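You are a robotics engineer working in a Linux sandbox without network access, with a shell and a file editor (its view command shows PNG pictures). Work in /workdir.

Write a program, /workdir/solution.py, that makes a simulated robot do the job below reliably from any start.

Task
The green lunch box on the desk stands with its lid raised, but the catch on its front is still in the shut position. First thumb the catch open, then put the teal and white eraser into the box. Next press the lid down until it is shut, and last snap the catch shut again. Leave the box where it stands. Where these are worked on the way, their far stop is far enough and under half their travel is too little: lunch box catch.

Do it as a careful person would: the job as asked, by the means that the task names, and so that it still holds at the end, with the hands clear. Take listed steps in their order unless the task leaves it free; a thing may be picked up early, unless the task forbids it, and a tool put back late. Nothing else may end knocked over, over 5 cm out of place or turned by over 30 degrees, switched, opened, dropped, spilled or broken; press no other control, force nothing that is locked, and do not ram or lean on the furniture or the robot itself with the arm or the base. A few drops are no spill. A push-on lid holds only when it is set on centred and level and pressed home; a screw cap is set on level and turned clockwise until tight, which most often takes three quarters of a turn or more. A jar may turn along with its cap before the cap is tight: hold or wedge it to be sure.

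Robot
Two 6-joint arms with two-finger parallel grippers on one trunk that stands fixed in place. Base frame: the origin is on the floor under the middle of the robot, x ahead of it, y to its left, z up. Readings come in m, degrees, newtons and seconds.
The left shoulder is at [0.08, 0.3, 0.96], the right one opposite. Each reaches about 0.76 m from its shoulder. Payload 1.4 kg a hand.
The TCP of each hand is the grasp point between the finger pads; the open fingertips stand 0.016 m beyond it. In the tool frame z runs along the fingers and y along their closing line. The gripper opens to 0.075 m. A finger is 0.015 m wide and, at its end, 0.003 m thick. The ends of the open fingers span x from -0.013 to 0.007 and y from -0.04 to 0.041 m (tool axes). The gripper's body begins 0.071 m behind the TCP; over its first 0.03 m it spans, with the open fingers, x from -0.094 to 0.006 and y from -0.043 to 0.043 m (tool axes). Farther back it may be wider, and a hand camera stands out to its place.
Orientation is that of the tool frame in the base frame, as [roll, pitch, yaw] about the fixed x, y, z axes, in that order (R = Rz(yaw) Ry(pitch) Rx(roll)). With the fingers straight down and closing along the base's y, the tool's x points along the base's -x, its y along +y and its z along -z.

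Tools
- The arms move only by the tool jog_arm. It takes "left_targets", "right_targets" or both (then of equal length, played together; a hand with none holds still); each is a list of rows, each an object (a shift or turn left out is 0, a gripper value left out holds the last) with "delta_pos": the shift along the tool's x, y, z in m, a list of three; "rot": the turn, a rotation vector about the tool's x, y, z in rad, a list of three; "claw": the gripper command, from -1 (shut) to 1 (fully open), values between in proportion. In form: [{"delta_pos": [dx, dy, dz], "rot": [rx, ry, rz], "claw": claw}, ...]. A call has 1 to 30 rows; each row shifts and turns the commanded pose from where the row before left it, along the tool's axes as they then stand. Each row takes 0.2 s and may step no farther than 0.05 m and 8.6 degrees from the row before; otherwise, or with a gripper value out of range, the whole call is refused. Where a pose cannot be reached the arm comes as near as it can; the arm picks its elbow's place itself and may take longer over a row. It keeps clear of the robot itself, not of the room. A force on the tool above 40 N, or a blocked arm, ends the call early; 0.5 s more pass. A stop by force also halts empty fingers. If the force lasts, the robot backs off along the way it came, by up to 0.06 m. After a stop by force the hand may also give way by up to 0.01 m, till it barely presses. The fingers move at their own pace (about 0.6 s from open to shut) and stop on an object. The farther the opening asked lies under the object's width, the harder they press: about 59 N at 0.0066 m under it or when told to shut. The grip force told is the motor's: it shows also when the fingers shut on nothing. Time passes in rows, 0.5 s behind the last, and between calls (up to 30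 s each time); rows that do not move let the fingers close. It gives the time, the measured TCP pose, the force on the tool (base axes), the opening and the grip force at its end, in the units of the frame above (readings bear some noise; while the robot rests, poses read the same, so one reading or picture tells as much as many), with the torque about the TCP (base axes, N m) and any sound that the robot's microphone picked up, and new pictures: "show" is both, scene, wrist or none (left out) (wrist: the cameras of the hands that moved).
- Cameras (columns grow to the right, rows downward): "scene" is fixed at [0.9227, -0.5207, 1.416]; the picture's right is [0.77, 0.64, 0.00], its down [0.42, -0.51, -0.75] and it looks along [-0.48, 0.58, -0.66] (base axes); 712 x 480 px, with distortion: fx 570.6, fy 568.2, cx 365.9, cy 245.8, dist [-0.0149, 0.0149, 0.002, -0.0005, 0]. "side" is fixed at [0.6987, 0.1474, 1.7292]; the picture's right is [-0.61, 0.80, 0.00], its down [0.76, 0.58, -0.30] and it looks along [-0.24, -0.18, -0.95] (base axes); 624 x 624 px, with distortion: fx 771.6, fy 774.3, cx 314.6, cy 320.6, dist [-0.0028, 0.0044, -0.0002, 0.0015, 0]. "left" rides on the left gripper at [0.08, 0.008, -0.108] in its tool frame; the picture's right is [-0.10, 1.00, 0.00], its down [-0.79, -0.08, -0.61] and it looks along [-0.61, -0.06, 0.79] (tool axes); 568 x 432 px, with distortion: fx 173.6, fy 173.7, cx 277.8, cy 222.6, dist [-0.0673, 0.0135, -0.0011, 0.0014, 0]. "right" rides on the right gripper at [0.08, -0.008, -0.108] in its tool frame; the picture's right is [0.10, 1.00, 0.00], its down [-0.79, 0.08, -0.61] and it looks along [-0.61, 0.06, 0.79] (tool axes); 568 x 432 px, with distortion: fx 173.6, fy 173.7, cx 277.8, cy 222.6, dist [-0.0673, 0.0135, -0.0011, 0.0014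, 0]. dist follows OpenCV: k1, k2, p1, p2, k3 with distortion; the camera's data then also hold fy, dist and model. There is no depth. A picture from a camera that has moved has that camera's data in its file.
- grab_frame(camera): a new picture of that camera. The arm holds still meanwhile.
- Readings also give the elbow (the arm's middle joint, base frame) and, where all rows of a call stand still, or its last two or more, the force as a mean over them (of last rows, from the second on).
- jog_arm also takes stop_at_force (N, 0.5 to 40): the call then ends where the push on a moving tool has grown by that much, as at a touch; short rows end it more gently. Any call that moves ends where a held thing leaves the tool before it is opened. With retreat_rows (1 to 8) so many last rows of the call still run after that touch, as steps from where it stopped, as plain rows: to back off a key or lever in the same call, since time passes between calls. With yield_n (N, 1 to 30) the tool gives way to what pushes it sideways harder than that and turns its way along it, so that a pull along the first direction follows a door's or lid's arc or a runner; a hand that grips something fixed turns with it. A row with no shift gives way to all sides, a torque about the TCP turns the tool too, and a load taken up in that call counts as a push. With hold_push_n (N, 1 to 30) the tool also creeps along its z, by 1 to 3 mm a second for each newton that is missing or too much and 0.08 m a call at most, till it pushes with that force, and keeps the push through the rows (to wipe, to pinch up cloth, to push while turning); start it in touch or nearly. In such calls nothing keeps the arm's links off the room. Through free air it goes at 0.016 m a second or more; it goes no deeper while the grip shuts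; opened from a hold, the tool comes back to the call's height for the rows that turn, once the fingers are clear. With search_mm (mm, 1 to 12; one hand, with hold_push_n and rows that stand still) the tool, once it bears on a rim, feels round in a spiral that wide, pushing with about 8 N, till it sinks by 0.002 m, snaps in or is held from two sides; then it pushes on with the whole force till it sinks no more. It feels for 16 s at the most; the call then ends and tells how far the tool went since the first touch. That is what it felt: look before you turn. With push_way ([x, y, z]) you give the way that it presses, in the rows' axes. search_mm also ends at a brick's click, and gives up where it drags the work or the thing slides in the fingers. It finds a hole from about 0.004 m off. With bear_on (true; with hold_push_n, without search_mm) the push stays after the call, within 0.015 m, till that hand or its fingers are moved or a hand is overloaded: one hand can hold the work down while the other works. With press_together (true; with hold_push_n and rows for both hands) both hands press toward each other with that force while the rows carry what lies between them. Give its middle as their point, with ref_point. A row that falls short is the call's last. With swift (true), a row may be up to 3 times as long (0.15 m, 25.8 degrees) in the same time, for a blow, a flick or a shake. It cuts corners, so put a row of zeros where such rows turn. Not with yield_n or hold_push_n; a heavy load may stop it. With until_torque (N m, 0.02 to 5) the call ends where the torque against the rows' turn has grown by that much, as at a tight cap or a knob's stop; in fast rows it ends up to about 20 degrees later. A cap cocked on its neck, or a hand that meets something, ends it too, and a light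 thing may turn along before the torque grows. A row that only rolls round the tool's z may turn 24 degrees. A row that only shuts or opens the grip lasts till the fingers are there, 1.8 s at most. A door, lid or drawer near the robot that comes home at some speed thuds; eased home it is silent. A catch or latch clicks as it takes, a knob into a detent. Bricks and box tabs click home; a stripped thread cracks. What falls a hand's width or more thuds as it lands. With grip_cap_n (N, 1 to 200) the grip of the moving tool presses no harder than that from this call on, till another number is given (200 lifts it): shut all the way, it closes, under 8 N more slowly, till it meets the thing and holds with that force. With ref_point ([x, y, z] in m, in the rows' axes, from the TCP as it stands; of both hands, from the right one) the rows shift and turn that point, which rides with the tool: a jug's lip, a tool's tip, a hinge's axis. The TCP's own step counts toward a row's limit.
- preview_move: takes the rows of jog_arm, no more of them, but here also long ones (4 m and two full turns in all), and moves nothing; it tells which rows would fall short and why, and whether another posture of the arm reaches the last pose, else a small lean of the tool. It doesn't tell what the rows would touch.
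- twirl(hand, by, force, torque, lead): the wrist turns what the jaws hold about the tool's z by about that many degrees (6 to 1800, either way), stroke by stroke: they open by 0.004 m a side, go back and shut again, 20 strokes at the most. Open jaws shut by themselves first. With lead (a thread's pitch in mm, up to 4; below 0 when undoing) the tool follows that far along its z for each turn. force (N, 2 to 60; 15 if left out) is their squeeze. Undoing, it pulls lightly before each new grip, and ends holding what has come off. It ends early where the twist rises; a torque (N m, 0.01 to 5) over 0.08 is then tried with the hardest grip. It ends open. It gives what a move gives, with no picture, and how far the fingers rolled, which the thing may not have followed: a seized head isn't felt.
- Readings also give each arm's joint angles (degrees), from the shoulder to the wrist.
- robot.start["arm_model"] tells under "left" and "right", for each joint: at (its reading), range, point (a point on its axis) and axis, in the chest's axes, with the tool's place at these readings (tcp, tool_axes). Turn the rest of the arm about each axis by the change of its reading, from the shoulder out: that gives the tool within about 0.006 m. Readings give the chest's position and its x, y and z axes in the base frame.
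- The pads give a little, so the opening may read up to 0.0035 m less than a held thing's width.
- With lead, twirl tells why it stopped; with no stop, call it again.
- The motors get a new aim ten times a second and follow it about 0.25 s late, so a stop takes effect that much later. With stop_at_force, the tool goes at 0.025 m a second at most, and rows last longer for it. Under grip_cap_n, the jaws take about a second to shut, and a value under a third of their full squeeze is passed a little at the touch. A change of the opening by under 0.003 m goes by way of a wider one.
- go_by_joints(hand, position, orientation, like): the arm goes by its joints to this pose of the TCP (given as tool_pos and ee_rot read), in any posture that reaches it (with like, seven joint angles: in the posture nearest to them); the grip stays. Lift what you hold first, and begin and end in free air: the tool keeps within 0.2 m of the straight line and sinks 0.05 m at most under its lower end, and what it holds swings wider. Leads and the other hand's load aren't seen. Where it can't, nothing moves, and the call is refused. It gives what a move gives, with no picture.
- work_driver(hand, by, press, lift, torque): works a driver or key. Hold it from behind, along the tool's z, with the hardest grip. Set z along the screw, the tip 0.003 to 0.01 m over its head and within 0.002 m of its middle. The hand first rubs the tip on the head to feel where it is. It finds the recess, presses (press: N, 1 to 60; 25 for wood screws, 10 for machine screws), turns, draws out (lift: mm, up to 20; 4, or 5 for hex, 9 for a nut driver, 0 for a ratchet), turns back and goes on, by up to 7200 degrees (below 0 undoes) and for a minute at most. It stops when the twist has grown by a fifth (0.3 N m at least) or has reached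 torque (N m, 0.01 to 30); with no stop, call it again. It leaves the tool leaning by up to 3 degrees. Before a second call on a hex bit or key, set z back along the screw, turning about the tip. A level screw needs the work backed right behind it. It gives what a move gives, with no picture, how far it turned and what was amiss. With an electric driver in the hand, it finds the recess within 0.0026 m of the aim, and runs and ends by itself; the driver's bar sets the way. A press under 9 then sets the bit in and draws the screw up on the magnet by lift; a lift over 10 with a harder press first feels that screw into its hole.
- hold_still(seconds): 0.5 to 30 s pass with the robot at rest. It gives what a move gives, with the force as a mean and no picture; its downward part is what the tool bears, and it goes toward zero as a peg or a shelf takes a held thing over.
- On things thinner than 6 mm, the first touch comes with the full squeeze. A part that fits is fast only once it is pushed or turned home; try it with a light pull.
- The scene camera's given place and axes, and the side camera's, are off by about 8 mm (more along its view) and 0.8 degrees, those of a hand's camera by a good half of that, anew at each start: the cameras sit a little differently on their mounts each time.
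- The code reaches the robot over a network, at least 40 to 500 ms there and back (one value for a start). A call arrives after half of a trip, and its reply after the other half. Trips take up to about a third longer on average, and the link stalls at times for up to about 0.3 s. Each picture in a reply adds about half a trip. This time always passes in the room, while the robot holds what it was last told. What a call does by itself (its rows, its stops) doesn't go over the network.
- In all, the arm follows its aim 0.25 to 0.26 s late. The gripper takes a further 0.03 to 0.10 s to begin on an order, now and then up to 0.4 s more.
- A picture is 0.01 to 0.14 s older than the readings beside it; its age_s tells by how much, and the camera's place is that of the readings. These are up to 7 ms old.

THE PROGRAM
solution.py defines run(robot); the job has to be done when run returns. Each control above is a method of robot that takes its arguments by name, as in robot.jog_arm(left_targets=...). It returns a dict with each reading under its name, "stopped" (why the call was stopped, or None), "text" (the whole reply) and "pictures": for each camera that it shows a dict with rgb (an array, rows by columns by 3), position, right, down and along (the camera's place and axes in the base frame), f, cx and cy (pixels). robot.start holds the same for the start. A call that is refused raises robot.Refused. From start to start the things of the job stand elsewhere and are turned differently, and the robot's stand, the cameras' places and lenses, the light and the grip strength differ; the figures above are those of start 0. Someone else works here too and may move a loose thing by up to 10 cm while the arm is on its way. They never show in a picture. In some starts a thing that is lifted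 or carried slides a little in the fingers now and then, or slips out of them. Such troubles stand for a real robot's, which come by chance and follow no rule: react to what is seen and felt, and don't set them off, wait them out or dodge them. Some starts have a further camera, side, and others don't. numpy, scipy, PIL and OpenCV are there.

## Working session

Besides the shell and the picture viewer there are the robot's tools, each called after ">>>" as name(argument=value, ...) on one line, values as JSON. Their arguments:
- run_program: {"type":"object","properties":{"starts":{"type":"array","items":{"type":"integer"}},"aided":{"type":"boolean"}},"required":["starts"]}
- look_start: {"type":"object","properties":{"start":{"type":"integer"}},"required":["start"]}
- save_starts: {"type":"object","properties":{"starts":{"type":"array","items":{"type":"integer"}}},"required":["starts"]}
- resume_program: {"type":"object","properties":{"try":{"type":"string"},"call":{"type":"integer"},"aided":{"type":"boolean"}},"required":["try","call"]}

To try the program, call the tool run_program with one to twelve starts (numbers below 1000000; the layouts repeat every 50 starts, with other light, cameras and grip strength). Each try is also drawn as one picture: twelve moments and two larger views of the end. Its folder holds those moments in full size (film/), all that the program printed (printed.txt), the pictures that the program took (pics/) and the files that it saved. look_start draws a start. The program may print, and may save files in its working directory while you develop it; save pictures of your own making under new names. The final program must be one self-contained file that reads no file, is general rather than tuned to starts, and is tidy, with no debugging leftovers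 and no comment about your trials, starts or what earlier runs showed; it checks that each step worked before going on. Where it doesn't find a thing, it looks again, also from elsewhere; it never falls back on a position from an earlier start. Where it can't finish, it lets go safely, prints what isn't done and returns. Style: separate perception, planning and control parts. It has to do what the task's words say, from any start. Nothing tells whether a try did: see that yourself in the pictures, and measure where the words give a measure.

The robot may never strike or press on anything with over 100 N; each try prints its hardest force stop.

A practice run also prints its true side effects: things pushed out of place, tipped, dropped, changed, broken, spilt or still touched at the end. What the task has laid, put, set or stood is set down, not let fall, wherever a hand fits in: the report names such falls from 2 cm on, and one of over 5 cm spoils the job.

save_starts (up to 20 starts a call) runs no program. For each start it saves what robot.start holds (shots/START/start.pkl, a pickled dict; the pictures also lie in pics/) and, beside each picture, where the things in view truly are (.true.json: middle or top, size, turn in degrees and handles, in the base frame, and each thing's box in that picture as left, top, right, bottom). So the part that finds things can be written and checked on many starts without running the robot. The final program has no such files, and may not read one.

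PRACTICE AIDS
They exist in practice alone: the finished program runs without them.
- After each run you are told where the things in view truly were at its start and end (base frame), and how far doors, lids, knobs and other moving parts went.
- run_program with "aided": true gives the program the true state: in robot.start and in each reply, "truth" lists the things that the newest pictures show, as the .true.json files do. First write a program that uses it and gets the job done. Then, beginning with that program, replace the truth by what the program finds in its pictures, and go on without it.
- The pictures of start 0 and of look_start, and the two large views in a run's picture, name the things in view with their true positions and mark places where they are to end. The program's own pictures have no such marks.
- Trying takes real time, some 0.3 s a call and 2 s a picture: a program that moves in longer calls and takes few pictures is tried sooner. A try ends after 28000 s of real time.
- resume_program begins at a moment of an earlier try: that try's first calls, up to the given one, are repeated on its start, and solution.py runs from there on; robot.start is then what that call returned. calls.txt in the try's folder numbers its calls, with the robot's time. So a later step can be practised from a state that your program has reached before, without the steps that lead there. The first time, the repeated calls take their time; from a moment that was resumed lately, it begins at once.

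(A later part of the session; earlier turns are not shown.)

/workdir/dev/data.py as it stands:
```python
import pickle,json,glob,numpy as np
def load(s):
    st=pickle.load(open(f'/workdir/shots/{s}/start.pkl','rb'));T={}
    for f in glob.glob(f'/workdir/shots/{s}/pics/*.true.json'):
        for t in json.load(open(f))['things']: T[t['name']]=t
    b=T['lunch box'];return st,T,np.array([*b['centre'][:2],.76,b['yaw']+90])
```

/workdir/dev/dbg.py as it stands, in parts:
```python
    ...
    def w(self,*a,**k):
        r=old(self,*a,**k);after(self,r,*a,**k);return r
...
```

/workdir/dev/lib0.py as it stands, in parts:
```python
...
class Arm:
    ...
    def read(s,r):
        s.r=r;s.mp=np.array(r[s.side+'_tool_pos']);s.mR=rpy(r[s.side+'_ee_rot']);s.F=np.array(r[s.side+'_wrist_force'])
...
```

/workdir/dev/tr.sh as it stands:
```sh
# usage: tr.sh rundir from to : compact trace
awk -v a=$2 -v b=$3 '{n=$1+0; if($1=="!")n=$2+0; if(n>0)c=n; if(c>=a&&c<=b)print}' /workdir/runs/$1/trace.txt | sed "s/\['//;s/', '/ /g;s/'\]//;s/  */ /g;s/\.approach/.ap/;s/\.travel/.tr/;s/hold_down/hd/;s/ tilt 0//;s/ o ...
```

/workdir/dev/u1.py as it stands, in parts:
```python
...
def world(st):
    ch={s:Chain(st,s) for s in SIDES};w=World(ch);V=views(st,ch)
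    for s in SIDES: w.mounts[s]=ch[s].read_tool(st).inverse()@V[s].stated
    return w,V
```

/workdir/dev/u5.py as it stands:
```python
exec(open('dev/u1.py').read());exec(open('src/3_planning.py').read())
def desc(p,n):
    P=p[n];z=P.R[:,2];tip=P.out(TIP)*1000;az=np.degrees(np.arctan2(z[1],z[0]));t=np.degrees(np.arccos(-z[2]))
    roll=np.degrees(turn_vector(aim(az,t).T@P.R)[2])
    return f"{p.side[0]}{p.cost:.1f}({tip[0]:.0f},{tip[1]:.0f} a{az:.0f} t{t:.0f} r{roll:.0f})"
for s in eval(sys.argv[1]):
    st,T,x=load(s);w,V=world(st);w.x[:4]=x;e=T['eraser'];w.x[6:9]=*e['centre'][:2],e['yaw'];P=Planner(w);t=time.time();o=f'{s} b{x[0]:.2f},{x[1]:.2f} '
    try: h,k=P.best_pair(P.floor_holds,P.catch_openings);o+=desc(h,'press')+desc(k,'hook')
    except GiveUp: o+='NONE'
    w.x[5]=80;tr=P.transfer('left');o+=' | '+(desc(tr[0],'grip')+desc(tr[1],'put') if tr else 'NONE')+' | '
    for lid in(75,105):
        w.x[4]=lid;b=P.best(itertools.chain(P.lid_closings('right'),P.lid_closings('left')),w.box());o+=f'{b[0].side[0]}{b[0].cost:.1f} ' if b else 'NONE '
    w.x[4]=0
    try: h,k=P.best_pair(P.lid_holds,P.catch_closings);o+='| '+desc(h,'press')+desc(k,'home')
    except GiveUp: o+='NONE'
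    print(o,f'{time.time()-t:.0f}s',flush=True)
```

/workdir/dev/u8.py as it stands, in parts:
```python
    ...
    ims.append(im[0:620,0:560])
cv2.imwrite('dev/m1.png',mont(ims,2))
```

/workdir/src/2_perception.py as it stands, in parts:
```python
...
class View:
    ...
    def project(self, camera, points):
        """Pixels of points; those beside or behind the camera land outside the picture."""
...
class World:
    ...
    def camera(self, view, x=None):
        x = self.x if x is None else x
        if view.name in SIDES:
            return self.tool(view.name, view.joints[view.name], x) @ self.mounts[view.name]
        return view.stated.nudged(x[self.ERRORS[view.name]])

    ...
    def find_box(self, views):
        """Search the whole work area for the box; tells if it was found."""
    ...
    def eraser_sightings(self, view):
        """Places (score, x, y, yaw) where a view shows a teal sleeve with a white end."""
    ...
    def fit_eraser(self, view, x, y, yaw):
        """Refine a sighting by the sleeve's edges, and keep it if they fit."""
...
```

```bash
cd /workdir && ls runs | tail -20 && sh dev/tr.sh 010_start28 0 400 | cut -c1-170 | head -170
```

```text
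003_start8
004_start0
004_start1
004_start10
004_start16
004_start24
004_start28
004_start3
004_start5
005_start8
006_start8
007_start8
008_start8
009_start8
010_start0
010_start12
010_start28
 8 BOX[0] True sc si le ri [8. 8. 7. 7.] jump [-15.2 2.9 3. ] [-4.2 -3.8 0.2] box 0.443 -0.135 9.9 lid 75.4 catch 0.5 | true [0.45, -0.133] 10.0 lid 75.0 catch 0.0
PAIR left 5.7 (-25,45,7 a-58 t40 r-45) right 0.3 (-93,0,30 a-10 t20 r0)
9 36s l oc.hd.ap.tr (-45,58,110 a-58 t40 r-45) F [ 0.1 -1.4 -1.2]
 12 BOX[1] True le sc si [9. 9. 8.] jump [-16.3 0.7 -3.2] box 0.449 -0.137 9.6 lid 75.1 catch 0.5 | true [0.45, -0.133] 10.0 lid 75.0 catch 0.0
13 40s l oc.hd.ap (-30,53,99 a-58 t40 r-45) F [-0.1 0.1 0.5]
14 41s l oc.hd.ap (-32,57,95 a-58 t40 r-45) F [-0.3 0.9 1.7]
15 44s l oc.hd (-25,46,22 a-59 t40 r-45) F [ 0.4 -0.8 -1.1]
 16 BOX[2] True le [8.] jump [-3.5 -0.8 -0.5] box 0.451 -0.136 9.3 lid 75.0 catch 0.5 | true [0.45, -0.133] 10.0 lid 75.0 catch 0.0
17 46s l oc.hd (-25,44,8 a-58 t40 r-45) F [ 0.1 -0.3 0. ]
18 49s l oc.hd (-26,45,6 a-58 t40 r-45) F [-0.2 0.2 -7.4]
19 51s r oc.ap.tr (-74,-1,105 a-10 t20 r-0) F [ 0.5 -0.1 -0.1]
 22 BOX[3] True ri sc si [9. 7. 7.] jump [ 1.5 -2.7 -1. ] box 0.448 -0.137 9.5 lid 75.3 catch 0.5 | true [0.45, -0.133] 10.0 lid 75.2 catch 0.0
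23 54s r oc.ap (-62,-1,93 a-10 t20 r0) F [-0.2 0.1 0.5]
24 56s r oc (-54,-2,66 a-10 t20 r-0) F [ 0.6 0.4 -3. ]
 25 BOX[4] True ri [9.] jump [0.1 1.2 0.6] box 0.448 -0.138 9.3 lid 74.0 catch 0.5 | true [0.45, -0.133] 10.0 lid 75.3 catch 0.0
26 58s r oc (-57,-2,51 a-10 t19 r-0) F [ 0.9 0.1 -2.3]
27 60s r oc (-53,-2,53 a-10 t20 r1) F [ 0.1 -0.2 0.3]
28 61s r oc (-61,-1,50 a-9 t20 r1) F [ 0.7 -0.2 -0.9]
29 62s r oc (-63,-0,49 a-9 t20 r1) F [-2. -0. -1.2]
30 64s r oc (-82,-3,45 a-13 t16 r-4) F [-0.5 0.3 -2.6]
31 67s r oc (-91,2,33 a-9 t21 r1) F [ 1. 0.1 -4.7]
32 68s r oc (-91,1,33 a-9 t21 r1) F [ 0.1 0.1 -3.2]
33 70s r oc (-60,-1,96 a-9 t21 r0) F [-0.4 0.1 -0.6]
 36 BOX[5] True ri sc si [8. 6. 6.] jump [0.5 0.4 0.2] box 0.447 -0.138 9.7 lid 104.5 catch 67.9 | true [0.45, -0.133] 10.0 lid 105.0 catch 74.4
37 76s r oc.park.tr (-152,-201,156 a-6 t10 r-1) F [-0. 0.3 -0.6]
38 78s l oc.let_up (-24,44,8 a-59 t40 r-45) F [-0. 0.5 -0.2]
39 81s l oc.let_up (-31,56,96 a-58 t40 r-45) F [-0.2 1.5 1.7]
40 86s l oc.park.tr (-31,511,156 a-11 t10 r3) F [-0.1 -0.3 -0.8]
 44 BOX[6] True sc si le ri [7. 7. 8. 7.] jump [1.6 1. 2.5] [0.2 1.8 0.1] box 0.447 -0.138 9.6 lid 104.5 catch 67.9 | true [0.45, -0.133] 10.0 lid 105.0 catch 74.5
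 44 ERASER[7] True scene hits 1.00 at 0.509 0.110 86 ([0.508, 0.116, 0.766], 86.0, 0)
45 118s l se.pick.tr (106,232,78 a-19 t25 r-1) F [ 0.9 0.2 -0.9] op 75
 46 BOX[8] True le [8.] jump [-0.5 0.6 -3.4] box 0.447 -0.138 9.5 lid 105.0 catch 67.9 | true [0.45, -0.133] 10.0 lid 105.0 catch 74.5
 46 ERASER[9] True left hits 0.83 at 0.507 0.112 86 ([0.508, 0.116, 0.766], 86.0, 0)
47 125s l se.pick (102,235,35 a-17 t25 r0) F [ 0.7 -0.3 -2.5] op 75
 48 BOX[10] True le [8.] jump [ 0.1 1.1 -0.8] box 0.447 -0.139 9.7 lid 105.0 catch 67.9 | true [0.45, -0.133] 10.0 lid 105.0 catch 74.5
>>> Trying again to put the eraser into the box: the eraser is not where it was.
49 130s l withdraw (102,237,34 a-17 t25 r0) F [-0.1 0.1 0.3] op 75
50 132s l withdraw (70,247,103 a-17 t25 r-0) F [-0.9 0.7 2.5] op 75
51 136s l withdraw.park.tr (-31,511,156 a-10 t10 r4) F [-0.1 -0.6 -1.4] op 75
 55 BOX[11] True sc si le ri [7. 7. 8. 7.] jump [-5. 2.5 0.7] [-0.4 2.1 -0.2] box 0.446 -0.138 9.6 lid 104.6 catch 75.1 | true [0.45, -0.133] 10.0 lid 105.0 catch 74.5
 59 BOX[12] True sc si le ri [7. 7. 8. 7.] jump [-0.2 0. -0.3] [-0.1 0. -0. ] box 0.446 -0.138 9.6 lid 104.7 catch 75.1 | true [0.45, -0.133] 10.0 lid 105.0 catch 74.5
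 59 ERASER[13] True scene hits 0.93 at 0.459 0.098 82 ([0.458, 0.104, 0.766], 83.0, 0)
60 170s r se.pick.tr (51,235,79 a65 t25 r-0) F [-0.3 -0.2 -0.1] op 75
 61 BOX[14] False ri [0.] jump [0. 0. 0.] box 0.446 -0.138 9.6 lid 104.7 catch 75.1 | true [0.45, -0.133] 10.0 lid 105.0 catch 74.5
 61 ERASER[15] True right hits 1.00 at 0.456 0.107 83 ([0.458, 0.104, 0.766], 83.0, 0)
62 177s r se.pick (51,241,32 a66 t25 r1) F [ 0.7 0.9 -2.1] op 75
 63 BOX[16] False ri [nan] jump [0. 0. 0.] box 0.446 -0.138 9.6 lid 104.7 catch 75.1 | true [0.45, -0.133] 10.0 lid 105.0 catch 74.5
 63 ERASER[17] True right hits 1.00 at 0.457 0.108 81 ([0.458, 0.104, 0.766], 83.0, 0)
64 183s r se.pick (52,244,21 a65 t25 r0) F [ 0.7 0.6 -2. ] op 49
65 184s r se.pick (53,244,7 a64 t25 r-0) F [ 1. 1. -3.] op 49
66 185s r se.pick (53,244,7 a64 t25 r-0) F [ 0.6 0.6 -2.4] op 49
67 186s r se.pick (53,244,6 a65 t25 r0) F [ 0.9 0.8 -2. ] op 49
68 188s r se.pick (53,244,6 a64 t25 r-0) F [ 0.9 0.7 -2.9] op 49
70 193s r se.pick (48,241,43 a66 t24 r2) F [-1.9 -2.6 7. ] op 21
71 198s r se.put.tr (3,2,67 a12 t25 r-1) F [ 0.9 0.4 -1.2] op 21
 72 BOX[18] True ri [7.] jump [-1. -2.5 -1.1] box 0.447 -0.138 9.6 lid 104.6 catch 75.1 | true [0.45, -0.133] 10.0 lid 105.0 catch 74.5
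73 200s r se.put (1,-2,38 a13 t25 r-0) F [ 1.5 0.7 -3.9] op 21
74 201s r se.put (-1,1,35 a13 t25 r0) F [ 0.6 0.4 -2. ] op 21
75 203s r se.put (-1,-0,7 a13 t25 r0) F [ 1.3 0.4 -3.4] op 21
76 204s r se.put (1,-0,7 a13 t25 r-0) F [ 0.6 0.1 -1.6] op 21
77 206s r se.put (1,0,7 a13 t25 r-0) F [ 0.6 0.1 -1.6] op 21
78 207s r se.put (1,0,7 a13 t25 r0) F [ 0.1 -0.1 0.1] op 21
80 211s r se.put (-2,-1,58 a13 t24 r-0) F [-2.7 -0.6 6.5] op 36
81 214s r se.put.park.tr (-151,-199,158 a-5 t10 r-0) F [ 0.2 -0.1 -2.4] op 36
 85 BOX[19] True sc si le ri [7. 7. 8. 7.] jump [-0. -0.3 -0.1] [0.3 1.6 0.6] box 0.446 -0.138 9.6 lid 104.7 catch 75.1 | true [0.45, -0.133] 10.0 lid 105.0 catch 74.5
 85 ERASER[20] True scene hits 1.00 at 0.440 -0.143 22 ([0.443, -0.135, 0.77], 22.0, 0)
 89 BOX[21] True le ri sc si [8. 7. 7. 7.] jump [-0.1 -0. -0.2] [-0.4 0.2 -0.2] box 0.446 -0.138 9.6 lid 104.7 catch 75.1 | true [0.45, -0.133] 10.0 lid 105.0 catch 74.5
90 242s r sl.ap.tr (75,8,214 a-10 t40 r-90) F [0.2 0.2 1.1] op 50
 93 BOX[22] True ri sc si [7. 7. 8.] jump [-0.7 -0. -1.2] box 0.446 -0.138 9.6 lid 104.9 catch 75.1 | true [0.45, -0.133] 10.0 lid 105.0 catch 74.5
94 246s r sl.ap (86,9,204 a-10 t40 r-90) F [ 1.3 -0.4 -1.3] op 50
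95 248s r sl (132,-2,144 a-10 t40 r-90) F [ 0. -0.1 -0.1] op 50
96 249s r sl (134,-0,145 a-10 t40 r-90) F [-0.1 0.1 -0.3] op 50
 97 BOX[23] True ri [6.] jump [ 1.2 -0.9 0.3] box 0.445 -0.137 9.6 lid 105.0 catch 75.1 | true [0.45, -0.133] 10.0 lid 105.0 catch 74.5
99 258s r sl (14,-0,137 a-10 t44 r-90) F [-1.9 0.8 2.6] op 50
 102 BOX[24] True ri sc si [ 8. 9. 10.] jump [-0. -0.4 0.2] box 0.446 -0.138 9.6 lid 46.6 catch 75.1 | true [0.45, -0.133] 10.0 lid 46.0 catch 74.6
103 264s r sl (-32,-8,91 a-10 t49 r-91) F [-0.7 0.6 2.1] op 75
 104 BOX[25] True ri [10.] jump [ 0.6 -0.4 0.8] box 0.446 -0.137 9.3 lid 13.6 catch 75.1 | true [0.449, -0.133] 10.0 lid 13.0 catch 74.7
105 266s r sl (-38,-6,78 a-10 t50 r-90) F [-2.1 0.2 1.2] op 75
 ! 106 {'heard': 'click'}
106 269s r sl (-60,-3,80 a-10 t51 r-90) F [-1.7 0.1 0.3] op 75
107 271s r sl (-91,-6,119 a-10 t50 r-90) F [-2. 0.4 0.6] op 75
 110 BOX[26] True ri sc si [10. 7. 6.] jump [-0.6 0.4 -0.6] box 0.446 -0.137 9.5 lid 0.7 catch 75.1 | true [0.449, -0.133] 10.0 lid -0.0 catch 74.8
111 277s r sl.park.tr (-151,-200,155 a-6 t10 r-2) F [-0. 0.4 0.4] op 75
PAIR right 0.6 (-10,-35,77 a9 t20 r-45) left 1.8 (-80,0,50 a-20 t50 r90)
112 289s r sc.hd.ap.tr (-30,-35,145 a10 t20 r-43) F [ 1.6 -0.6 -1.7]
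 115 BOX[27] True ri sc si [10. 8. 6.] jump [0.4 0.2 0.1] box 0.446 -0.137 9.6 lid 0.5 catch 75.1 | true [0.449, -0.133] 10.0 lid -0.0 catch 74.8
116 292s r sc.hd.ap (-14,-36,132 a9 t21 r-45) F [-0.2 -0.2 -0.3]
117 294s r sc.hd.ap (-17,-36,130 a8 t20 r-46) F [-0.1 -0.1 -0.5]
118 295s r sc.hd (-12,-36,90 a8 t19 r-45) F [ 1.3 -0. -2.6]
 119 BOX[28] True ri [9.] jump [-0.4 1.3 -0.4] box 0.447 -0.138 9.6 lid 0.1 catch 75.1 | true [0.449, -0.133] 10.0 lid -0.0 catch 74.8
120 297s r sc.hd (-9,-35,76 a10 t20 r-44) F [ 0.4 -0.4 -1.3]
121 299s r sc.hd (-10,-33,75 a11 t20 r-43) F [-0.5 -0.3 -6.5]
122 306s l sc.ap.tr (-133,-0,42 a-20 t49 r90) F [-2. 0.3 2.8]
 125 BOX[29] True le sc si [10. 8. 7.] jump [ 0.3 2.6 -3.2] box 0.446 -0.137 9.8 lid 0.0 catch 75.1 | true [0.449, -0.133] 10.0 lid -0.0 catch 74.9
126 309s l sc.ap (-126,-4,33 a-21 t51 r89) F [ 1.1 0.1 -1.1]
127 311s l sc.ap (-125,6,26 a-19 t50 r92) F [ 0.7 -0.6 -0.8]
128 312s l sc.ap (-125,-2,31 a-20 t50 r90) F [ 0.4 -0.5 -0.1]
 129 BOX[30] True le [10.] jump [-2.2 -1.2 0.4] box 0.447 -0.137 9.9 lid 0.0 catch 75.1 | true [0.449, -0.133] 10.0 lid -0.0 catch 74.9
130 315s l sc (-119,0,13 a-20 t50 r89) F [ 1.2 -0.3 -1. ]
131 317s l sc (-98,-0,13 a-20 t50 r90) F [ 1.4 -0.6 -1.1]
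132 318s l sc (-98,-1,12 a-20 t50 r90) F [ 1.1 -0.4 -0.7]
133 319s l sc (-97,-0,12 a-20 t50 r90) F [ 0.9 -0.2 -0.1]
134 320s l sc (-97,-1,12 a-20 t50 r90) F [ 0.4 -0.1 0.6]
 ! 135 {'heard': 'click'}
135 323s l sc (-81,3,42 a-19 t49 r91) F [ 0.1 -0.3 0. ]
136 325s l sc (-81,3,41 a-19 t50 r91) F [-0.2 0.3 -0. ]
137 326s l sc (-102,4,48 a-19 t50 r91) F [-3.8 1.6 1.8]
 141 BOX[31] True le ri sc si [10. 8. 8. 7.] jump [ 1.4 1.6 -0.9] [ 2. -0.5 1.2] box 0.446 -0.137 9.6 lid 0.2 catch 1.3 | true [0.45, -0.133] 10.0 lid -0.0 catch 0.0
142 339s l sc.park.tr (-28,508,158 a-11 t10 r3) F [ 0.3 -0.3 -4. ]
143 340s r sc.let_up (-7,-35,78 a10 t20 r-45) F [ 0.4 0. -1.3]
144 342s r sc.let_up (-17,-36,127 a10 t20 r-44) F [-2.4 0. 5.2]
145 345s r sc.park.tr (-149,-201,159 a-5 t10 r-0) F [ 0.5 0. -3.5]
 149 BOX[32] True le ri sc si [10. 10. 8. 8.] jump [1.1 0.4 0.2] [-0.1 0.5 -0.3] box 0.447 -0.137 9.7 lid 0.5 catch 1.3 | true [0.45, -0.133] 10.0 lid -0.0 catch 0.0
>>> Done: the eraser is in the lunch box, and lid and catch are shut.
```

```bash
cd /workdir && cat dev/u1.py dev/u7.py dev/u3.py; ls runs/010_start28; ls runs/010_start28/film | head -20; cat shots/0/pics/000_scene.true.json | head -60
```

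```text
import sys,pickle,time,glob;sys.path.insert(0,'dev')
exec(open('src/1_models.py').read()+open('src/2_perception.py').read())
from data import load
np.set_printoptions(precision=1,suppress=True,linewidth=200)
def views(r,chains,names=None):
    J={s:c.read_joints(r) for s,c in chains.items()};O={s:r[s+'_opening'] for s in SIDES}
    return {n:View(n,p,J,O) for n,p in r['pictures'].items()}
def world(st):
    ch={s:Chain(st,s) for s in SIDES};w=World(ch);V=views(st,ch)
    for s in SIDES: w.mounts[s]=ch[s].read_tool(st).inverse()@V[s].stated
    return w,V
exec(open('dev/u5.py').read().split('for s in eval')[0])
rng=np.random.default_rng(int(sys.argv[2]))
for s in eval(sys.argv[1]):
    st,T,x=load(s);w,V=world(st);w.x[:4]=x;e=T['eraser'];P=Planner(w);t=time.time();o=f'{s} b{x[0]:.2f},{x[1]:.2f}'
    try: h,k=P.best_pair(P.floor_holds,P.catch_openings);o+=f' {h.side[0]}{h.cost:.0f}+{k.cost:.0f}'
    except GiveUp: o+=' NONE'
    t1=time.time()-t;w.x[4:6]=105,80;pib=functools.lru_cache(None)(P.put_in_box);o+=' |'
    for i in range(7):
        while True:
            a=rng.uniform(0,7);d=rng.uniform(.04,.1)*(i>0);w.x[6:9]=e['centre'][0]+d*np.cos(a),e['centre'][1]+d*np.sin(a),e['yaw']+rng.uniform(-30,30)*(i>0)
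            l=w.box().into(w.eraser().p)
            if i==0 or (l[1]>.15 and w.x[6]>x[0]-.13): break
        try:
            g=P.grasp(pib);p=pib(g.grip);o+=f' {g.side[0]}{g.cost:.0f}+'+(f'{p.cost:.0f}' if p else 'RELAY')
        except GiveUp: o+=f' X({w.x[6]:.2f},{w.x[7]:.2f},{w.x[8]:.0f})'
    t2=time.time();b=P.best(itertools.chain(P.lid_closings('right',.004),P.lid_closings('left',.004)),w.box());o+=' | '+(desc(b[0],'around') if b else 'NONE');t2=time.time()-t2
    print(o,f'{t1:.0f},{t2:.0f}s',flush=True)
exec(open('dev/u1.py').read())
for s in range(int(sys.argv[1]),int(sys.argv[2])):
    st,T,x=load(s);w,V=world(st);t=time.time()
    ok=w.find_box([V[n] for n in('scene','left','right')]);t1=time.time()-t
    e=T['eraser'];o=''
    for n in('scene','left','side'):
        S=w.eraser_sightings(V[n]);d=[np.hypot(a[1]-e['centre'][0],a[2]-e['centre'][1]) for a in S]
        o+=f' | {n[:2]} '+' '.join(f"{a[0]:.2f}{'*' if dd<.04 else ''}" for a,dd in zip(S,d))
        if S and d[0]<.04:
            sv=w.x.copy(),w.P.copy();h=w.fit_eraser(V[n],S[0]);o+=f" h{h:.1f} {((w.x[6:8]-e['centre'][:2])*1000).round(0)} {(w.x[8]-e['yaw']+90)%180-90:.0f}";w.x,w.P=sv
    print(s,ok,((w.x[:4]-x)*[1000,1000,1000,1]).round(0),w.x[4:6].round(0),(np.array(w.hits)*10).round(0),f'{t1:.0f}s',o)
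calls.txt
film
film.png
log.pkl
pics
printed.txt
solution.py
trace.txt
00_0s.png
01_37s.png
02_52s.png
03_71s.png
04_86s.png
05_136s.png
06_183s.png
07_232s.png
08_257s.png
09_290s.png
10_324s.png
11_347s.png
{"time_s": 0.0, "things": [{"name": "lunch box catch", "centre": [0.582, -0.099, 0.807], "handles": [[0.576, -0.1, 0.817]], "moves": "turns", "axis": [0.17, -0.99, 0.0], "pivot": [0.588, -0.098, 0.79], "now": 0.0, "shut_open": [0.0, 80.0], "box": [372, 303, 392, 335]}, {"name": "eraser", "centre": [0.593, 0.167, 0.766], "size": [0.062, 0.022, 0.012], "yaw": 87.0, "tilt": 0, "foot_top_z": [0.76, 0.772], "box": [467, 235, 494, 262]}, {"name": "lunch box", "centre": [0.659, -0.086, 0.781], "size": [0.21, 0.138, 0.043], "yaw": -80.0, "tilt": 0, "foot_top_z": [0.76, 0.803], "box": [356, 282, 457, 427]}, {"name": "lunch box lid", "centre": [0.732, -0.073, 0.881], "handles": [[0.698, -0.079, 0.944]], "moves": "turns", "axis": [-0.17, 0.99, 0.0], "pivot": [0.729, -0.074, 0.804], "now": 75.0, "shut_open": [0.0, 105.0], "box": [432, 238, 522, 416]}, {"name": "coin", "centre": [0.75, 0.25, 0.761], "size": [0.024, 0.024, 0.002], "yaw": -90.0, "tilt": 0, "foot_top_z": [0.76, 0.762], "box": [580, 259, 595, 270]}, {"name": "tumbler", "centre": [0.78, -0.27, 0.806], "size": [0.08, 0.078, 0.092], "yaw": -90.0, "tilt": 0, "foot_top_z": [0.76, 0.852], "box": [389, 441, 467, 496]}, {"name": "sponge", "centre": [0.77, -0.51, 0.778], "corners": [[0.81, -0.558, 0.775], [0.795, -0.453, 0.78], [0.73, -0.462, 0.78], [0.745, -0.567, 0.78]], "top_z": 0.795}, {"name": "rear wheel", "centre": [0.808, 0.41, 0.766], "moves": "turns", "axis": [0.94, 0.34, 0.0], "pivot": [0.808, 0.41, 0.766], "now": 0.0, "shut_open": [0.0, 360.0], "box": [646, 225, 666, 233]}, {"name": "toy car", "centre": [0.815, 0.39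, 0.773], "size": [0.072, 0.028, 0.018], "yaw": -70.0, "tilt": 0, "foot_top_z": [0.764, 0.782], "box": [648, 220, 666, 252]}, {"name": "front wheel", "centre": [0.822, 0.37, 0.766], "moves": "turns", "axis": [0.94, 0.34, 0.0], "pivot": [0.822, 0.37, 0.766], "now": 0.0, "shut_open": [0.0, 360.0], "box": [647, 239, 666, 250]}]}
```

View /workdir/runs/010_start28/film.png

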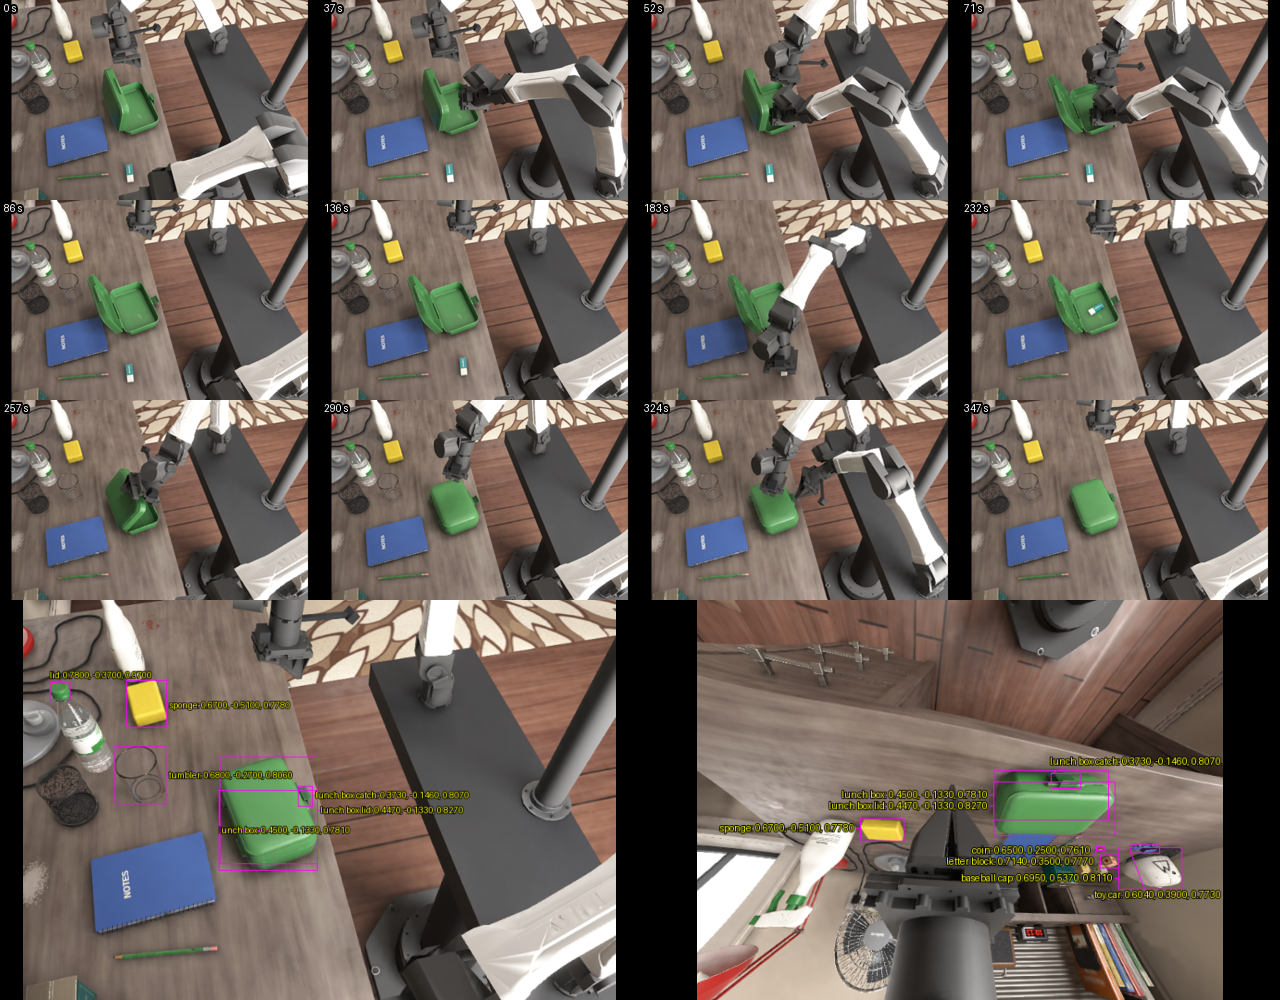

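```bash
cd /workdir && cat dev/u5.py dev/data.py; cat runs/010_start28/printed.txt; head -c 1500 runs/010_start28/calls.txt; python3 - <<'E'
import sys;sys.path.insert(0,'dev')
from data import load
import numpy as np
for s in range(35):
    st,T,x=load(s);e=T['eraser']
    others=[(n,np.round(t['centre'][:2],2).tolist()) for n,t in T.items() if not n.startswith('lunch') and n!='eraser' and 'wheel' not in n]
    near=min([(np.hypot(*(np.array(c)-e['centre'][:2])),n) for n,c in others]+[(9,'')])
    nearb=min([(np.hypot(*(np.array(c)-x[:2])),n) for n,c in others]+[(9,'')])
    print(s,np.round(x,2),e['centre'][:2],e['yaw'],'side' in st['pictures'],'near eraser %.2f %s'%near,'near box %.2f %s'%nearb)
E
```

```text
exec(open('dev/u1.py').read());exec(open('src/3_planning.py').read())
def desc(p,n):
    P=p[n];z=P.R[:,2];tip=P.out(TIP)*1000;az=np.degrees(np.arctan2(z[1],z[0]));t=np.degrees(np.arccos(-z[2]))
    roll=np.degrees(turn_vector(aim(az,t).T@P.R)[2])
    return f"{p.side[0]}{p.cost:.1f}({tip[0]:.0f},{tip[1]:.0f} a{az:.0f} t{t:.0f} r{roll:.0f})"
for s in eval(sys.argv[1]):
    st,T,x=load(s);w,V=world(st);w.x[:4]=x;e=T['eraser'];w.x[6:9]=*e['centre'][:2],e['yaw'];P=Planner(w);t=time.time();o=f'{s} b{x[0]:.2f},{x[1]:.2f} '
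    try: h,k=P.best_pair(P.floor_holds,P.catch_openings);o+=desc(h,'press')+desc(k,'hook')
    except GiveUp: o+='NONE'
    w.x[5]=80;tr=P.transfer('left');o+=' | '+(desc(tr[0],'grip')+desc(tr[1],'put') if tr else 'NONE')+' | '
    for lid in(75,105):
        w.x[4]=lid;b=P.best(itertools.chain(P.lid_closings('right'),P.lid_closings('left')),w.box());o+=f'{b[0].side[0]}{b[0].cost:.1f} ' if b else 'NONE '
    w.x[4]=0
    try: h,k=P.best_pair(P.lid_holds,P.catch_closings);o+='| '+desc(h,'press')+desc(k,'home')
    except GiveUp: o+='NONE'
    print(o,f'{time.time()-t:.0f}s',flush=True)
import pickle,json,glob,numpy as np
def load(s):
    st=pickle.load(open(f'/workdir/shots/{s}/start.pkl','rb'));T={}
    for f in glob.glob(f'/workdir/shots/{s}/pics/*.true.json'):
        for t in json.load(open(f))['things']: T[t['name']]=t
    b=T['lunch box'];return st,T,np.array([*b['centre'][:2],.76,b['yaw']+90])
Trying again to put the eraser into the box: the eraser is not where it was.
Done: the eraser is in the lunch box, and lid and catch are shut.
calls 149 real 633
1 1.4 s jog_arm
2 3.5 s jog_arm
3 5.4 s jog_arm
4 7.4 s jog_arm
5 9.9 s grab_frame
6 10.4 s grab_frame
7 10.9 s grab_frame
8 11.4 s grab_frame
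9 36.4 s jog_arm
10 36.7 s grab_frame
11 37.1 s grab_frame
12 37.6 s grab_frame
13 40.3 s jog_arm
14 41.3 s jog_arm
15 44.1 s jog_arm
16 44.4 s grab_frame
17 46.5 s jog_arm
18 48.7 s jog_arm
19 50.8 s jog_arm
20 51.1 s grab_frame
21 51.6 s grab_frame
22 52.1 s grab_frame
23 54.5 s jog_arm
24 56.1 s jog_arm
25 56.4 s grab_frame
26 58.3 s jog_arm
27 59.5 s jog_arm
28 60.7 s jog_arm
29 62.5 s jog_arm
30 63.8 s jog_arm
31 66.6 s jog_arm
32 67.6 s jog_arm
33 70.2 s jog_arm
34 70.5 s grab_frame
35 70.9 s grab_frame
36 71.4 s grab_frame
37 75.6 s jog_arm
38 77.9 s jog_arm
39 81.1 s jog_arm
40 85.9 s jog_arm
41 86.1 s grab_frame
42 86.6 s grab_frame
43 87.1 s grab_frame
44 87.5 s grab_frame
45 118.3 s jog_arm
46 118.6 s grab_frame
47 124.7 s jog_arm
48 124.9 s grab_frame
49 129.8 s jog_arm
50 132.5 s jog_arm
51 135.6 s jog_arm
52 135.9 s grab_frame
53 136.3 s grab_frame
54 136.8 s grab_frame
55 137.3 s grab_frame
56 141.2 s grab_frame
57 141.7 s grab_frame
58 142.2 s grab_frame
59 142.6 s grab_frame
60 170.4 s jog_arm
61 170.7 s grab_frame
62 177.2 s jog_arm
63 177.4 s grab_frame
64 182.8 s jog_arm
65 184.4 s jog_arm
66 185.4 s jog_arm
67 186.4 s jog_arm
68 187.6 s jog_arm
69 190.8 s jog_arm
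70 193.2 s jog_arm
71 197.7 s jog_arm
72 198.0 s grab_frame
73 200.3 s jog_arm
74 201.3 s jog_arm
75 203.3 s jog_arm
76 204.5 s jog_arm
77 205.5 s jog_arm0 [ 0.66 -0.09  0.76 10.  ] [0.593, 0.167] 87.0 True near eraser 0.18 coin near box 0.22 tumbler
1 [ 0.52 -0.05  0.76  0.  ] [0.429, 0.154] -130.0 True near eraser 0.30 pencil near box 0.27 tumbler
2 [ 0.46 -0.06  0.76 15.  ] [0.426, 0.156] -120.0 True near eraser 0.30 pencil near box 0.31 tumbler
3 [ 0.61 -0.1   0.76  0.  ] [0.655, 0.1] 101.0 True near eraser 0.17 coin near box 0.21 tumbler
4 [ 0.5  -0.09  0.76 -4.  ] [0.651, 0.166] 155.0 True near eraser 0.14 coin near box 0.29 tumbler
5 [ 0.57 -0.05  0.76  0.  ] [0.462, 0.175] 57.0 True near eraser 0.32 pencil near box 0.23 tumbler
6 [ 0.58 -0.09  0.76 11.  ] [0.563, 0.16] 140.0 True near eraser 0.30 toy car near box 0.24 tumbler
7 [ 0.54 -0.05  0.76  0.  ] [0.42, 0.077] 145.0 True near eraser 0.34 pencil near box 0.22 tumbler
8 [ 0.52 -0.15  0.76  0.  ] [0.541, 0.159] 41.0 True near eraser 0.21 pencil near box 0.23 notebook
9 [ 0.54 -0.12  0.76  0.  ] [0.533, 0.185] -154.0 True near eraser 0.26 coin near box 0.24 tumbler
10 [ 0.6  -0.18  0.76  0.  ] [0.49, -0.01] -97.0 True near eraser 0.33 coin near box 0.23 tumbler
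11 [ 0.57 -0.22  0.76  0.  ] [0.567, 0.143] -171.0 True near eraser 0.19 coin near box 0.23 tumbler
12 [ 0.61 -0.09  0.76  9.  ] [0.568, 0.209] 65.0 True near eraser 0.19 coin near box 0.25 tumbler
13 [ 0.52 -0.16  0.76  7.  ] [0.532, 0.151] -129.0 True near eraser 0.19 pencil near box 0.22 tumbler
14 [ 0.5  -0.08  0.76 12.  ] [0.588, 0.122] 113.0 True near eraser 0.14 pencil near box 0.24 notebook
15 [ 0.53 -0.14  0.76  3.  ] [0.658, 0.154] -133.0 True near eraser 0.11 pencil near box 0.29 tumbler
16 [  0.54  -0.12   0.76 -12.  ] [0.668, 0.051] 57.0 True near eraser 0.22 coin near box 0.28 tumbler
17 [  0.53  -0.2    0.76 -10.  ] [0.577, 0.029] -115.0 True near eraser 0.24 coin near box 0.23 tumbler
18 [ 0.56 -0.04  0.76 -2.  ] [0.633, 0.186] -77.0 True near eraser 0.17 coin near box 0.24 tumbler
19 [ 0.5  -0.08  0.76 11.  ] [0.454, 0.123] -116.0 True near eraser 0.30 coin near box 0.26 tumbler
20 [ 0.5  -0.17  0.76 10.  ] [0.485, 0.205] 157.0 True near eraser 0.24 toy car near box 0.24 tumbler
21 [ 0.58 -0.19  0.76  1.  ] [0.444, 0.042] -118.0 True near eraser 0.36 coin near box 0.20 tumbler
22 [ 0.51 -0.09  0.76 -1.  ] [0.465, 0.241] -163.0 True near eraser 0.26 toy car near box 0.29 tumbler
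23 [ 0.59 -0.06  0.76  4.  ] [0.466, 0.234] 146.0 True near eraser 0.32 coin near box 0.21 tumbler
24 [  0.46  -0.15   0.76 -11.  ] [0.526, 0.101] -46.0 True near eraser 0.19 pencil near box 0.30 tumbler
25 [ 0.52 -0.2   0.76  7.  ] [0.598, 0.049] 152.0 True near eraser 0.21 coin near box 0.24 tumbler
26 [ 0.56 -0.21  0.76 -2.  ] [0.609, 0.038] 37.0 True near eraser 0.22 notebook near box 0.18 tumbler
27 [  0.57  -0.15   0.76 -15.  ] [0.665, 0.042] -109.0 True near eraser 0.22 coin near box 0.25 tumbler
28 [ 0.45 -0.13  0.76 10.  ] [0.508, 0.116] 86.0 True near eraser 0.15 pencil near box 0.24 notebook
29 [ 0.61 -0.1   0.76  0.  ] [0.575, 0.134] -12.0 True near eraser 0.22 coin near box 0.21 tumbler
30 [  0.51  -0.17   0.76 -11.  ] [0.502, 0.117] -42.0 True near eraser 0.28 pencil near box 0.22 tumbler
31 [ 0.53 -0.13  0.76 -4.  ] [0.515, 0.228] -39.0 True near eraser 0.27 toy car near box 0.25 tumbler
32 [ 0.47 -0.07  0.76 -9.  ] [0.451, 0.289] 105.0 True near eraser 0.29 toy car near box 0.26 tumbler
33 [ 0.59 -0.1   0.76  0.  ] [0.484, 0.089] -174.0 True near eraser 0.33 coin near box 0.22 tumbler
34 [ 0.53 -0.11  0.76 10.  ] [0.57, 0.241] 100.0 True near eraser 0.19 coin near box 0.27 tumbler
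```

```bash
cd /workdir && cat dev/u10.py && python3 dev/u10.py 2>&1 | tail -40
```

```text
import pickle,numpy as np,sys
np.set_printoptions(precision=2,suppress=True,linewidth=200)
for f in sys.argv[1:]:
  J=pickle.load(open(f'runs/{f}/log.pkl','rb'))['joints']
  for side in('left','right'):
    R=[j for j in J if j[1]==side];o=[]
    for k in range(6):
        up=[];dn=[]
        for a,b in zip(R,R[1:]):
            if not b[2].endswith(('travel','approach')): continue
            d=b[4][k]-a[4][k]
            if abs(d)>1 and np.sign(d)==b[5][k]: (up if d>0 else dn).append(b[3][k]-b[4][k])
        o.append(f'{np.mean(up):.2f}~{np.std(up):.2f}/{np.mean(dn):.2f}~{np.std(dn):.2f}')
    print(f,side[0],*o)
```

```bash
cd /workdir && python3 dev/u10.py 009_start8 010_start0 010_start12 010_start28
```

```text
Traceback (most recent call last):
  File "/workdir/dev/u10.py", line 4, in <module>
    J=pickle.load(open(f'runs/{f}/log.pkl','rb'))['joints']
      ~~~~~~~~~~~^^^^^^^^^^^^^^^^^^^^^^^^^^^^^^^^
EOFError: Ran out of input
```

```bash
cd /workdir && ls -la runs/*/log.pkl | tail -6; python3 dev/u10.py 010_start0 010_start12 010_start28
```

```text
-rw-r--r-- 1 agent agent  3842083 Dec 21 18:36 runs/007_start8/log.pkl
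-rw-r--r-- 1 agent agent 17908521 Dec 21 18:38 runs/008_start8/log.pkl
-rw-r--r-- 1 agent agent        0 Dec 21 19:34 runs/009_start8/log.pkl
-rw-r--r-- 1 agent agent 63591193 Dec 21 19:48 runs/010_start0/log.pkl
-rw-r--r-- 1 agent agent 52513455 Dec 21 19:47 runs/010_start12/log.pkl
-rw-r--r-- 1 agent agent 61420513 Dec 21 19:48 runs/010_start28/log.pkl
010_start0 l 0.17~0.04/-0.18~0.05 0.85~0.16/-0.60~0.15 0.51~0.22/-0.70~0.35 0.15~0.27/-0.17~0.23 0.36~0.23/-0.24~0.17 0.20~0.03/-0.21~0.23
010_start0 r 0.39~0.04/-0.05~0.06 0.78~0.08/-0.61~0.03 0.38~0.02/-0.67~0.22 0.46~0.27/-0.39~0.30 0.43~0.05/-0.28~0.05 0.37~0.04/0.09~0.11
010_start12 l 0.17~0.07/-0.13~0.15 0.65~0.22/-0.40~0.42 0.44~0.61/-0.63~0.45 0.32~0.27/0.08~0.45 0.52~0.05/-0.15~0.15 0.30~0.06/0.01~0.17
010_start12 r -0.20~0.06/-0.19~0.09 0.76~0.45/-0.46~0.05 0.31~0.06/-0.25~0.69 -0.08~0.40/-0.60~0.39 -0.03~0.08/-0.38~0.14 0.08~0.07/-0.36~0.27
010_start28 l 0.39~0.09/-0.33~0.15 0.45~0.22/-0.54~0.01 0.16~0.04/-0.13~0.21 0.36~0.22/-0.12~0.40 0.38~0.37/-0.49~0.10 0.67~0.00/-0.27~0.27
010_start28 r 0.13~0.04/-0.21~0.17 0.59~0.30/-0.42~0.34 0.37~0.32/-0.59~0.59 0.36~0.27/-0.63~0.30 0.12~0.07/-0.41~0.11 0.15~0.10/-0.33~0.21
```

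```bash
cd /workdir && df -h . | tail -1 && cat > dev/u11.py <<'E'
exec(open('dev/u1.py').read())
for s in range(int(sys.argv[1]),int(sys.argv[2])):
    st,T,x=load(s);w,V=world(st)
    ok=w.find_box([V[n] for n in('scene','left','right')])
    e=T['eraser'];o=''
    for n in('scene','left','right','side'):
        S=w.eraser_sightings(V[n]);o+=f' |{n[:2]}'
        for a in S:
            d=np.hypot(a[1]-e['centre'][0],a[2]-e['centre'][1]);sv=w.x.copy(),w.P.copy();w.fit_eraser(V[n],*a[1:]);w.x,w.P=sv
            o+=f" {a[0]*100:.0f}{'*' if d<.04 else 'F'}{np.nan_to_num(w.hits[0])*10:.0f}"
    print(s,int(ok),o,flush=True)
E
(python3 dev/u11.py 0 18 > /tmp/a.txt & python3 dev/u11.py 18 35 > /tmp/b.txt; wait; cat /tmp/a.txt /tmp/b.txt)
```

```text
/dev/vda        252G  2.1G   80G   3% /
0 1  |sc 25*5 17F0 |le |ri 48*0 |si 42*8 19F4 11F3
1 1  |sc 46*6 12F3 12F2 |le 50*9 |ri 39*0 |si 47*9
2 1  |sc 40*7 12F1 11F0 |le 51*10 |ri 38*0 12F0 11F0 |si 28*10 11F0 10F0
3 1  |sc 48*9 11F1 |le |ri 54*0 |si 32*9 19F2 11F0
4 1  |sc 43*9 16F3 14F4 |le 10F0 |ri 42*0 |si 40*9 24F6 16F4
5 1  |sc 28*6 14F0 12F1 |le 45*9 11F0 |ri 46*0 18F0 11*0 |si 46*10 25F6 10F0
6 1  |sc 38*9 14F2 11F1 |le |ri 54*0 |si 23*8 17F1 16F2
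7 1  |sc 47*9 13F0 |le 47*8 |ri 51*8 18F0 11F1 |si 56*10
8 1  |sc 55*5 17F3 11F0 |le 12*0 |ri 43*0 10F0 |si 41*10 16F4 13F4
9 1  |sc 48*8 13F3 13F0 |le 13*0 |ri 41*0 |si 43*8 15F1 12F0
10 1  |sc 39*8 16F1 |le 48*8 |ri 44*6 |si 46*8 12F0
11 1  |sc 44*9 16F2 14F0 |le |ri 51*0 |si 44*10 22F2 12F0
12 1  |sc 40*6 13F0 |le 26*0 |ri 42*0 |si 46*9 13F0 11F0
13 1  |sc 45*6 15F2 14F0 |le |ri 41*0 |si 45*9 24F2 15F0
14 1  |sc 29*8 14F3 13F0 |le |ri 45*0 14F0 |si 47*9 16F2 15F1
15 1  |sc 42*8 |le |ri 28*0 |si 48*8 22F2 15F2
16 1  |sc 48*9 |le |ri 44*0 |si 45*8 25F3 24F3
17 1  |sc 53*9 |le 51*9 |ri 43*0 |si 51*8 13F0
18 1  |sc 30*9 18F0 18F4 |le 26*0 |ri 38*0 |si 45*10 15F0
19 1  |sc 53*5 |le 56*8 |ri 43*0 |si 38*9 13F1
20 1  |sc 53*9 12F0 12F0 |le |ri 53*0 |si 50*9
21 1  |sc 27*5 20F1 |le 47*8 |ri 40*0 |si 26*8 19F1 17F2
22 1  |sc 44*8 14F0 |le 45*9 |ri 55*0 24F0 |si 43*9 27F7 16F0
23 1  |sc 32*8 12F1 10F0 |le 30*4 |ri 55*0 |si 47*9 14F5 11F5
24 1  |sc 46*9 18F3 11F0 |le 44*10 13F0 11F0 |ri 47*0 18F0 |si 26*9 12F3 11F0
25 1  |sc 40*9 10F0 |le 36*0 |ri 54*0 |si 46*8 12F0 11F0
26 1  |sc 53*10 |le 19*5 |ri 50*0 10F0 |si 47*10 30F7 11F0
27 1  |sc 46*9 |le |ri 41*0 |si 49*9
28 1  |sc 45*10 27F6 18F2 |le 46*10 |ri 44*0 |si 45*9 14F0
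29 1  |sc 51*6 |le |ri 52*0 10F0 |si 50*9 11F0
30 1  |sc 49*9 |le 47*10 |ri 49*10 |si 44*10
31 1  |sc 45*7 15F1 13F2 |le 51*9 11F0 |ri 47*0 |si 46*9 28F4 11F5
32 1  |sc 18*4 |le 50*10 |ri |si 16*0
33 1  |sc 42*9 17F4 15F4 |le 53*9 |ri 46*6 |si 40*8 22F3 12F4
34 1  |sc 39*8 |le 52*10 |ri 39*0 |si 50*10 18F0 13F0
```

```bash
cd /workdir && cat > dev/u12.py <<'E'
exec(open('dev/u1.py').read())
tiles=[]
for s,n in((26,'side'),(28,'scene'),(22,'side'),(5,'side'),(31,'side'),(16,'side'),(32,'scene'),(0,'scene')):
    st,T,x=load(s);w,V=world(st);w.x[:4]=x;e=T['eraser']
    for a in w.eraser_sightings(V[n])[:2]:
        u,v=V[n].project(w.camera(V[n]),np.array([[a[1],a[2],.77]]))[0]
        t=cv2.resize(cv2.getRectSubPix(V[n].rgb,(70,70),(float(u),float(v))),(210,210),interpolation=cv2.INTER_CUBIC)
        cv2.putText(t,f'{s} {a[0]:.2f} {a[1]:.2f},{a[2]:.2f}',(3,15),0,.5,(255,255,0),1);tiles.append(t)
while len(tiles)%6: tiles.append(tiles[0]*0)
cv2.imwrite('dev/m1.png',np.vstack([np.hstack(tiles[i:i+6]) for i in range(0,len(tiles),6)])[...,::-1])
E
python3 dev/u12.py
```

```text
(no output)
```

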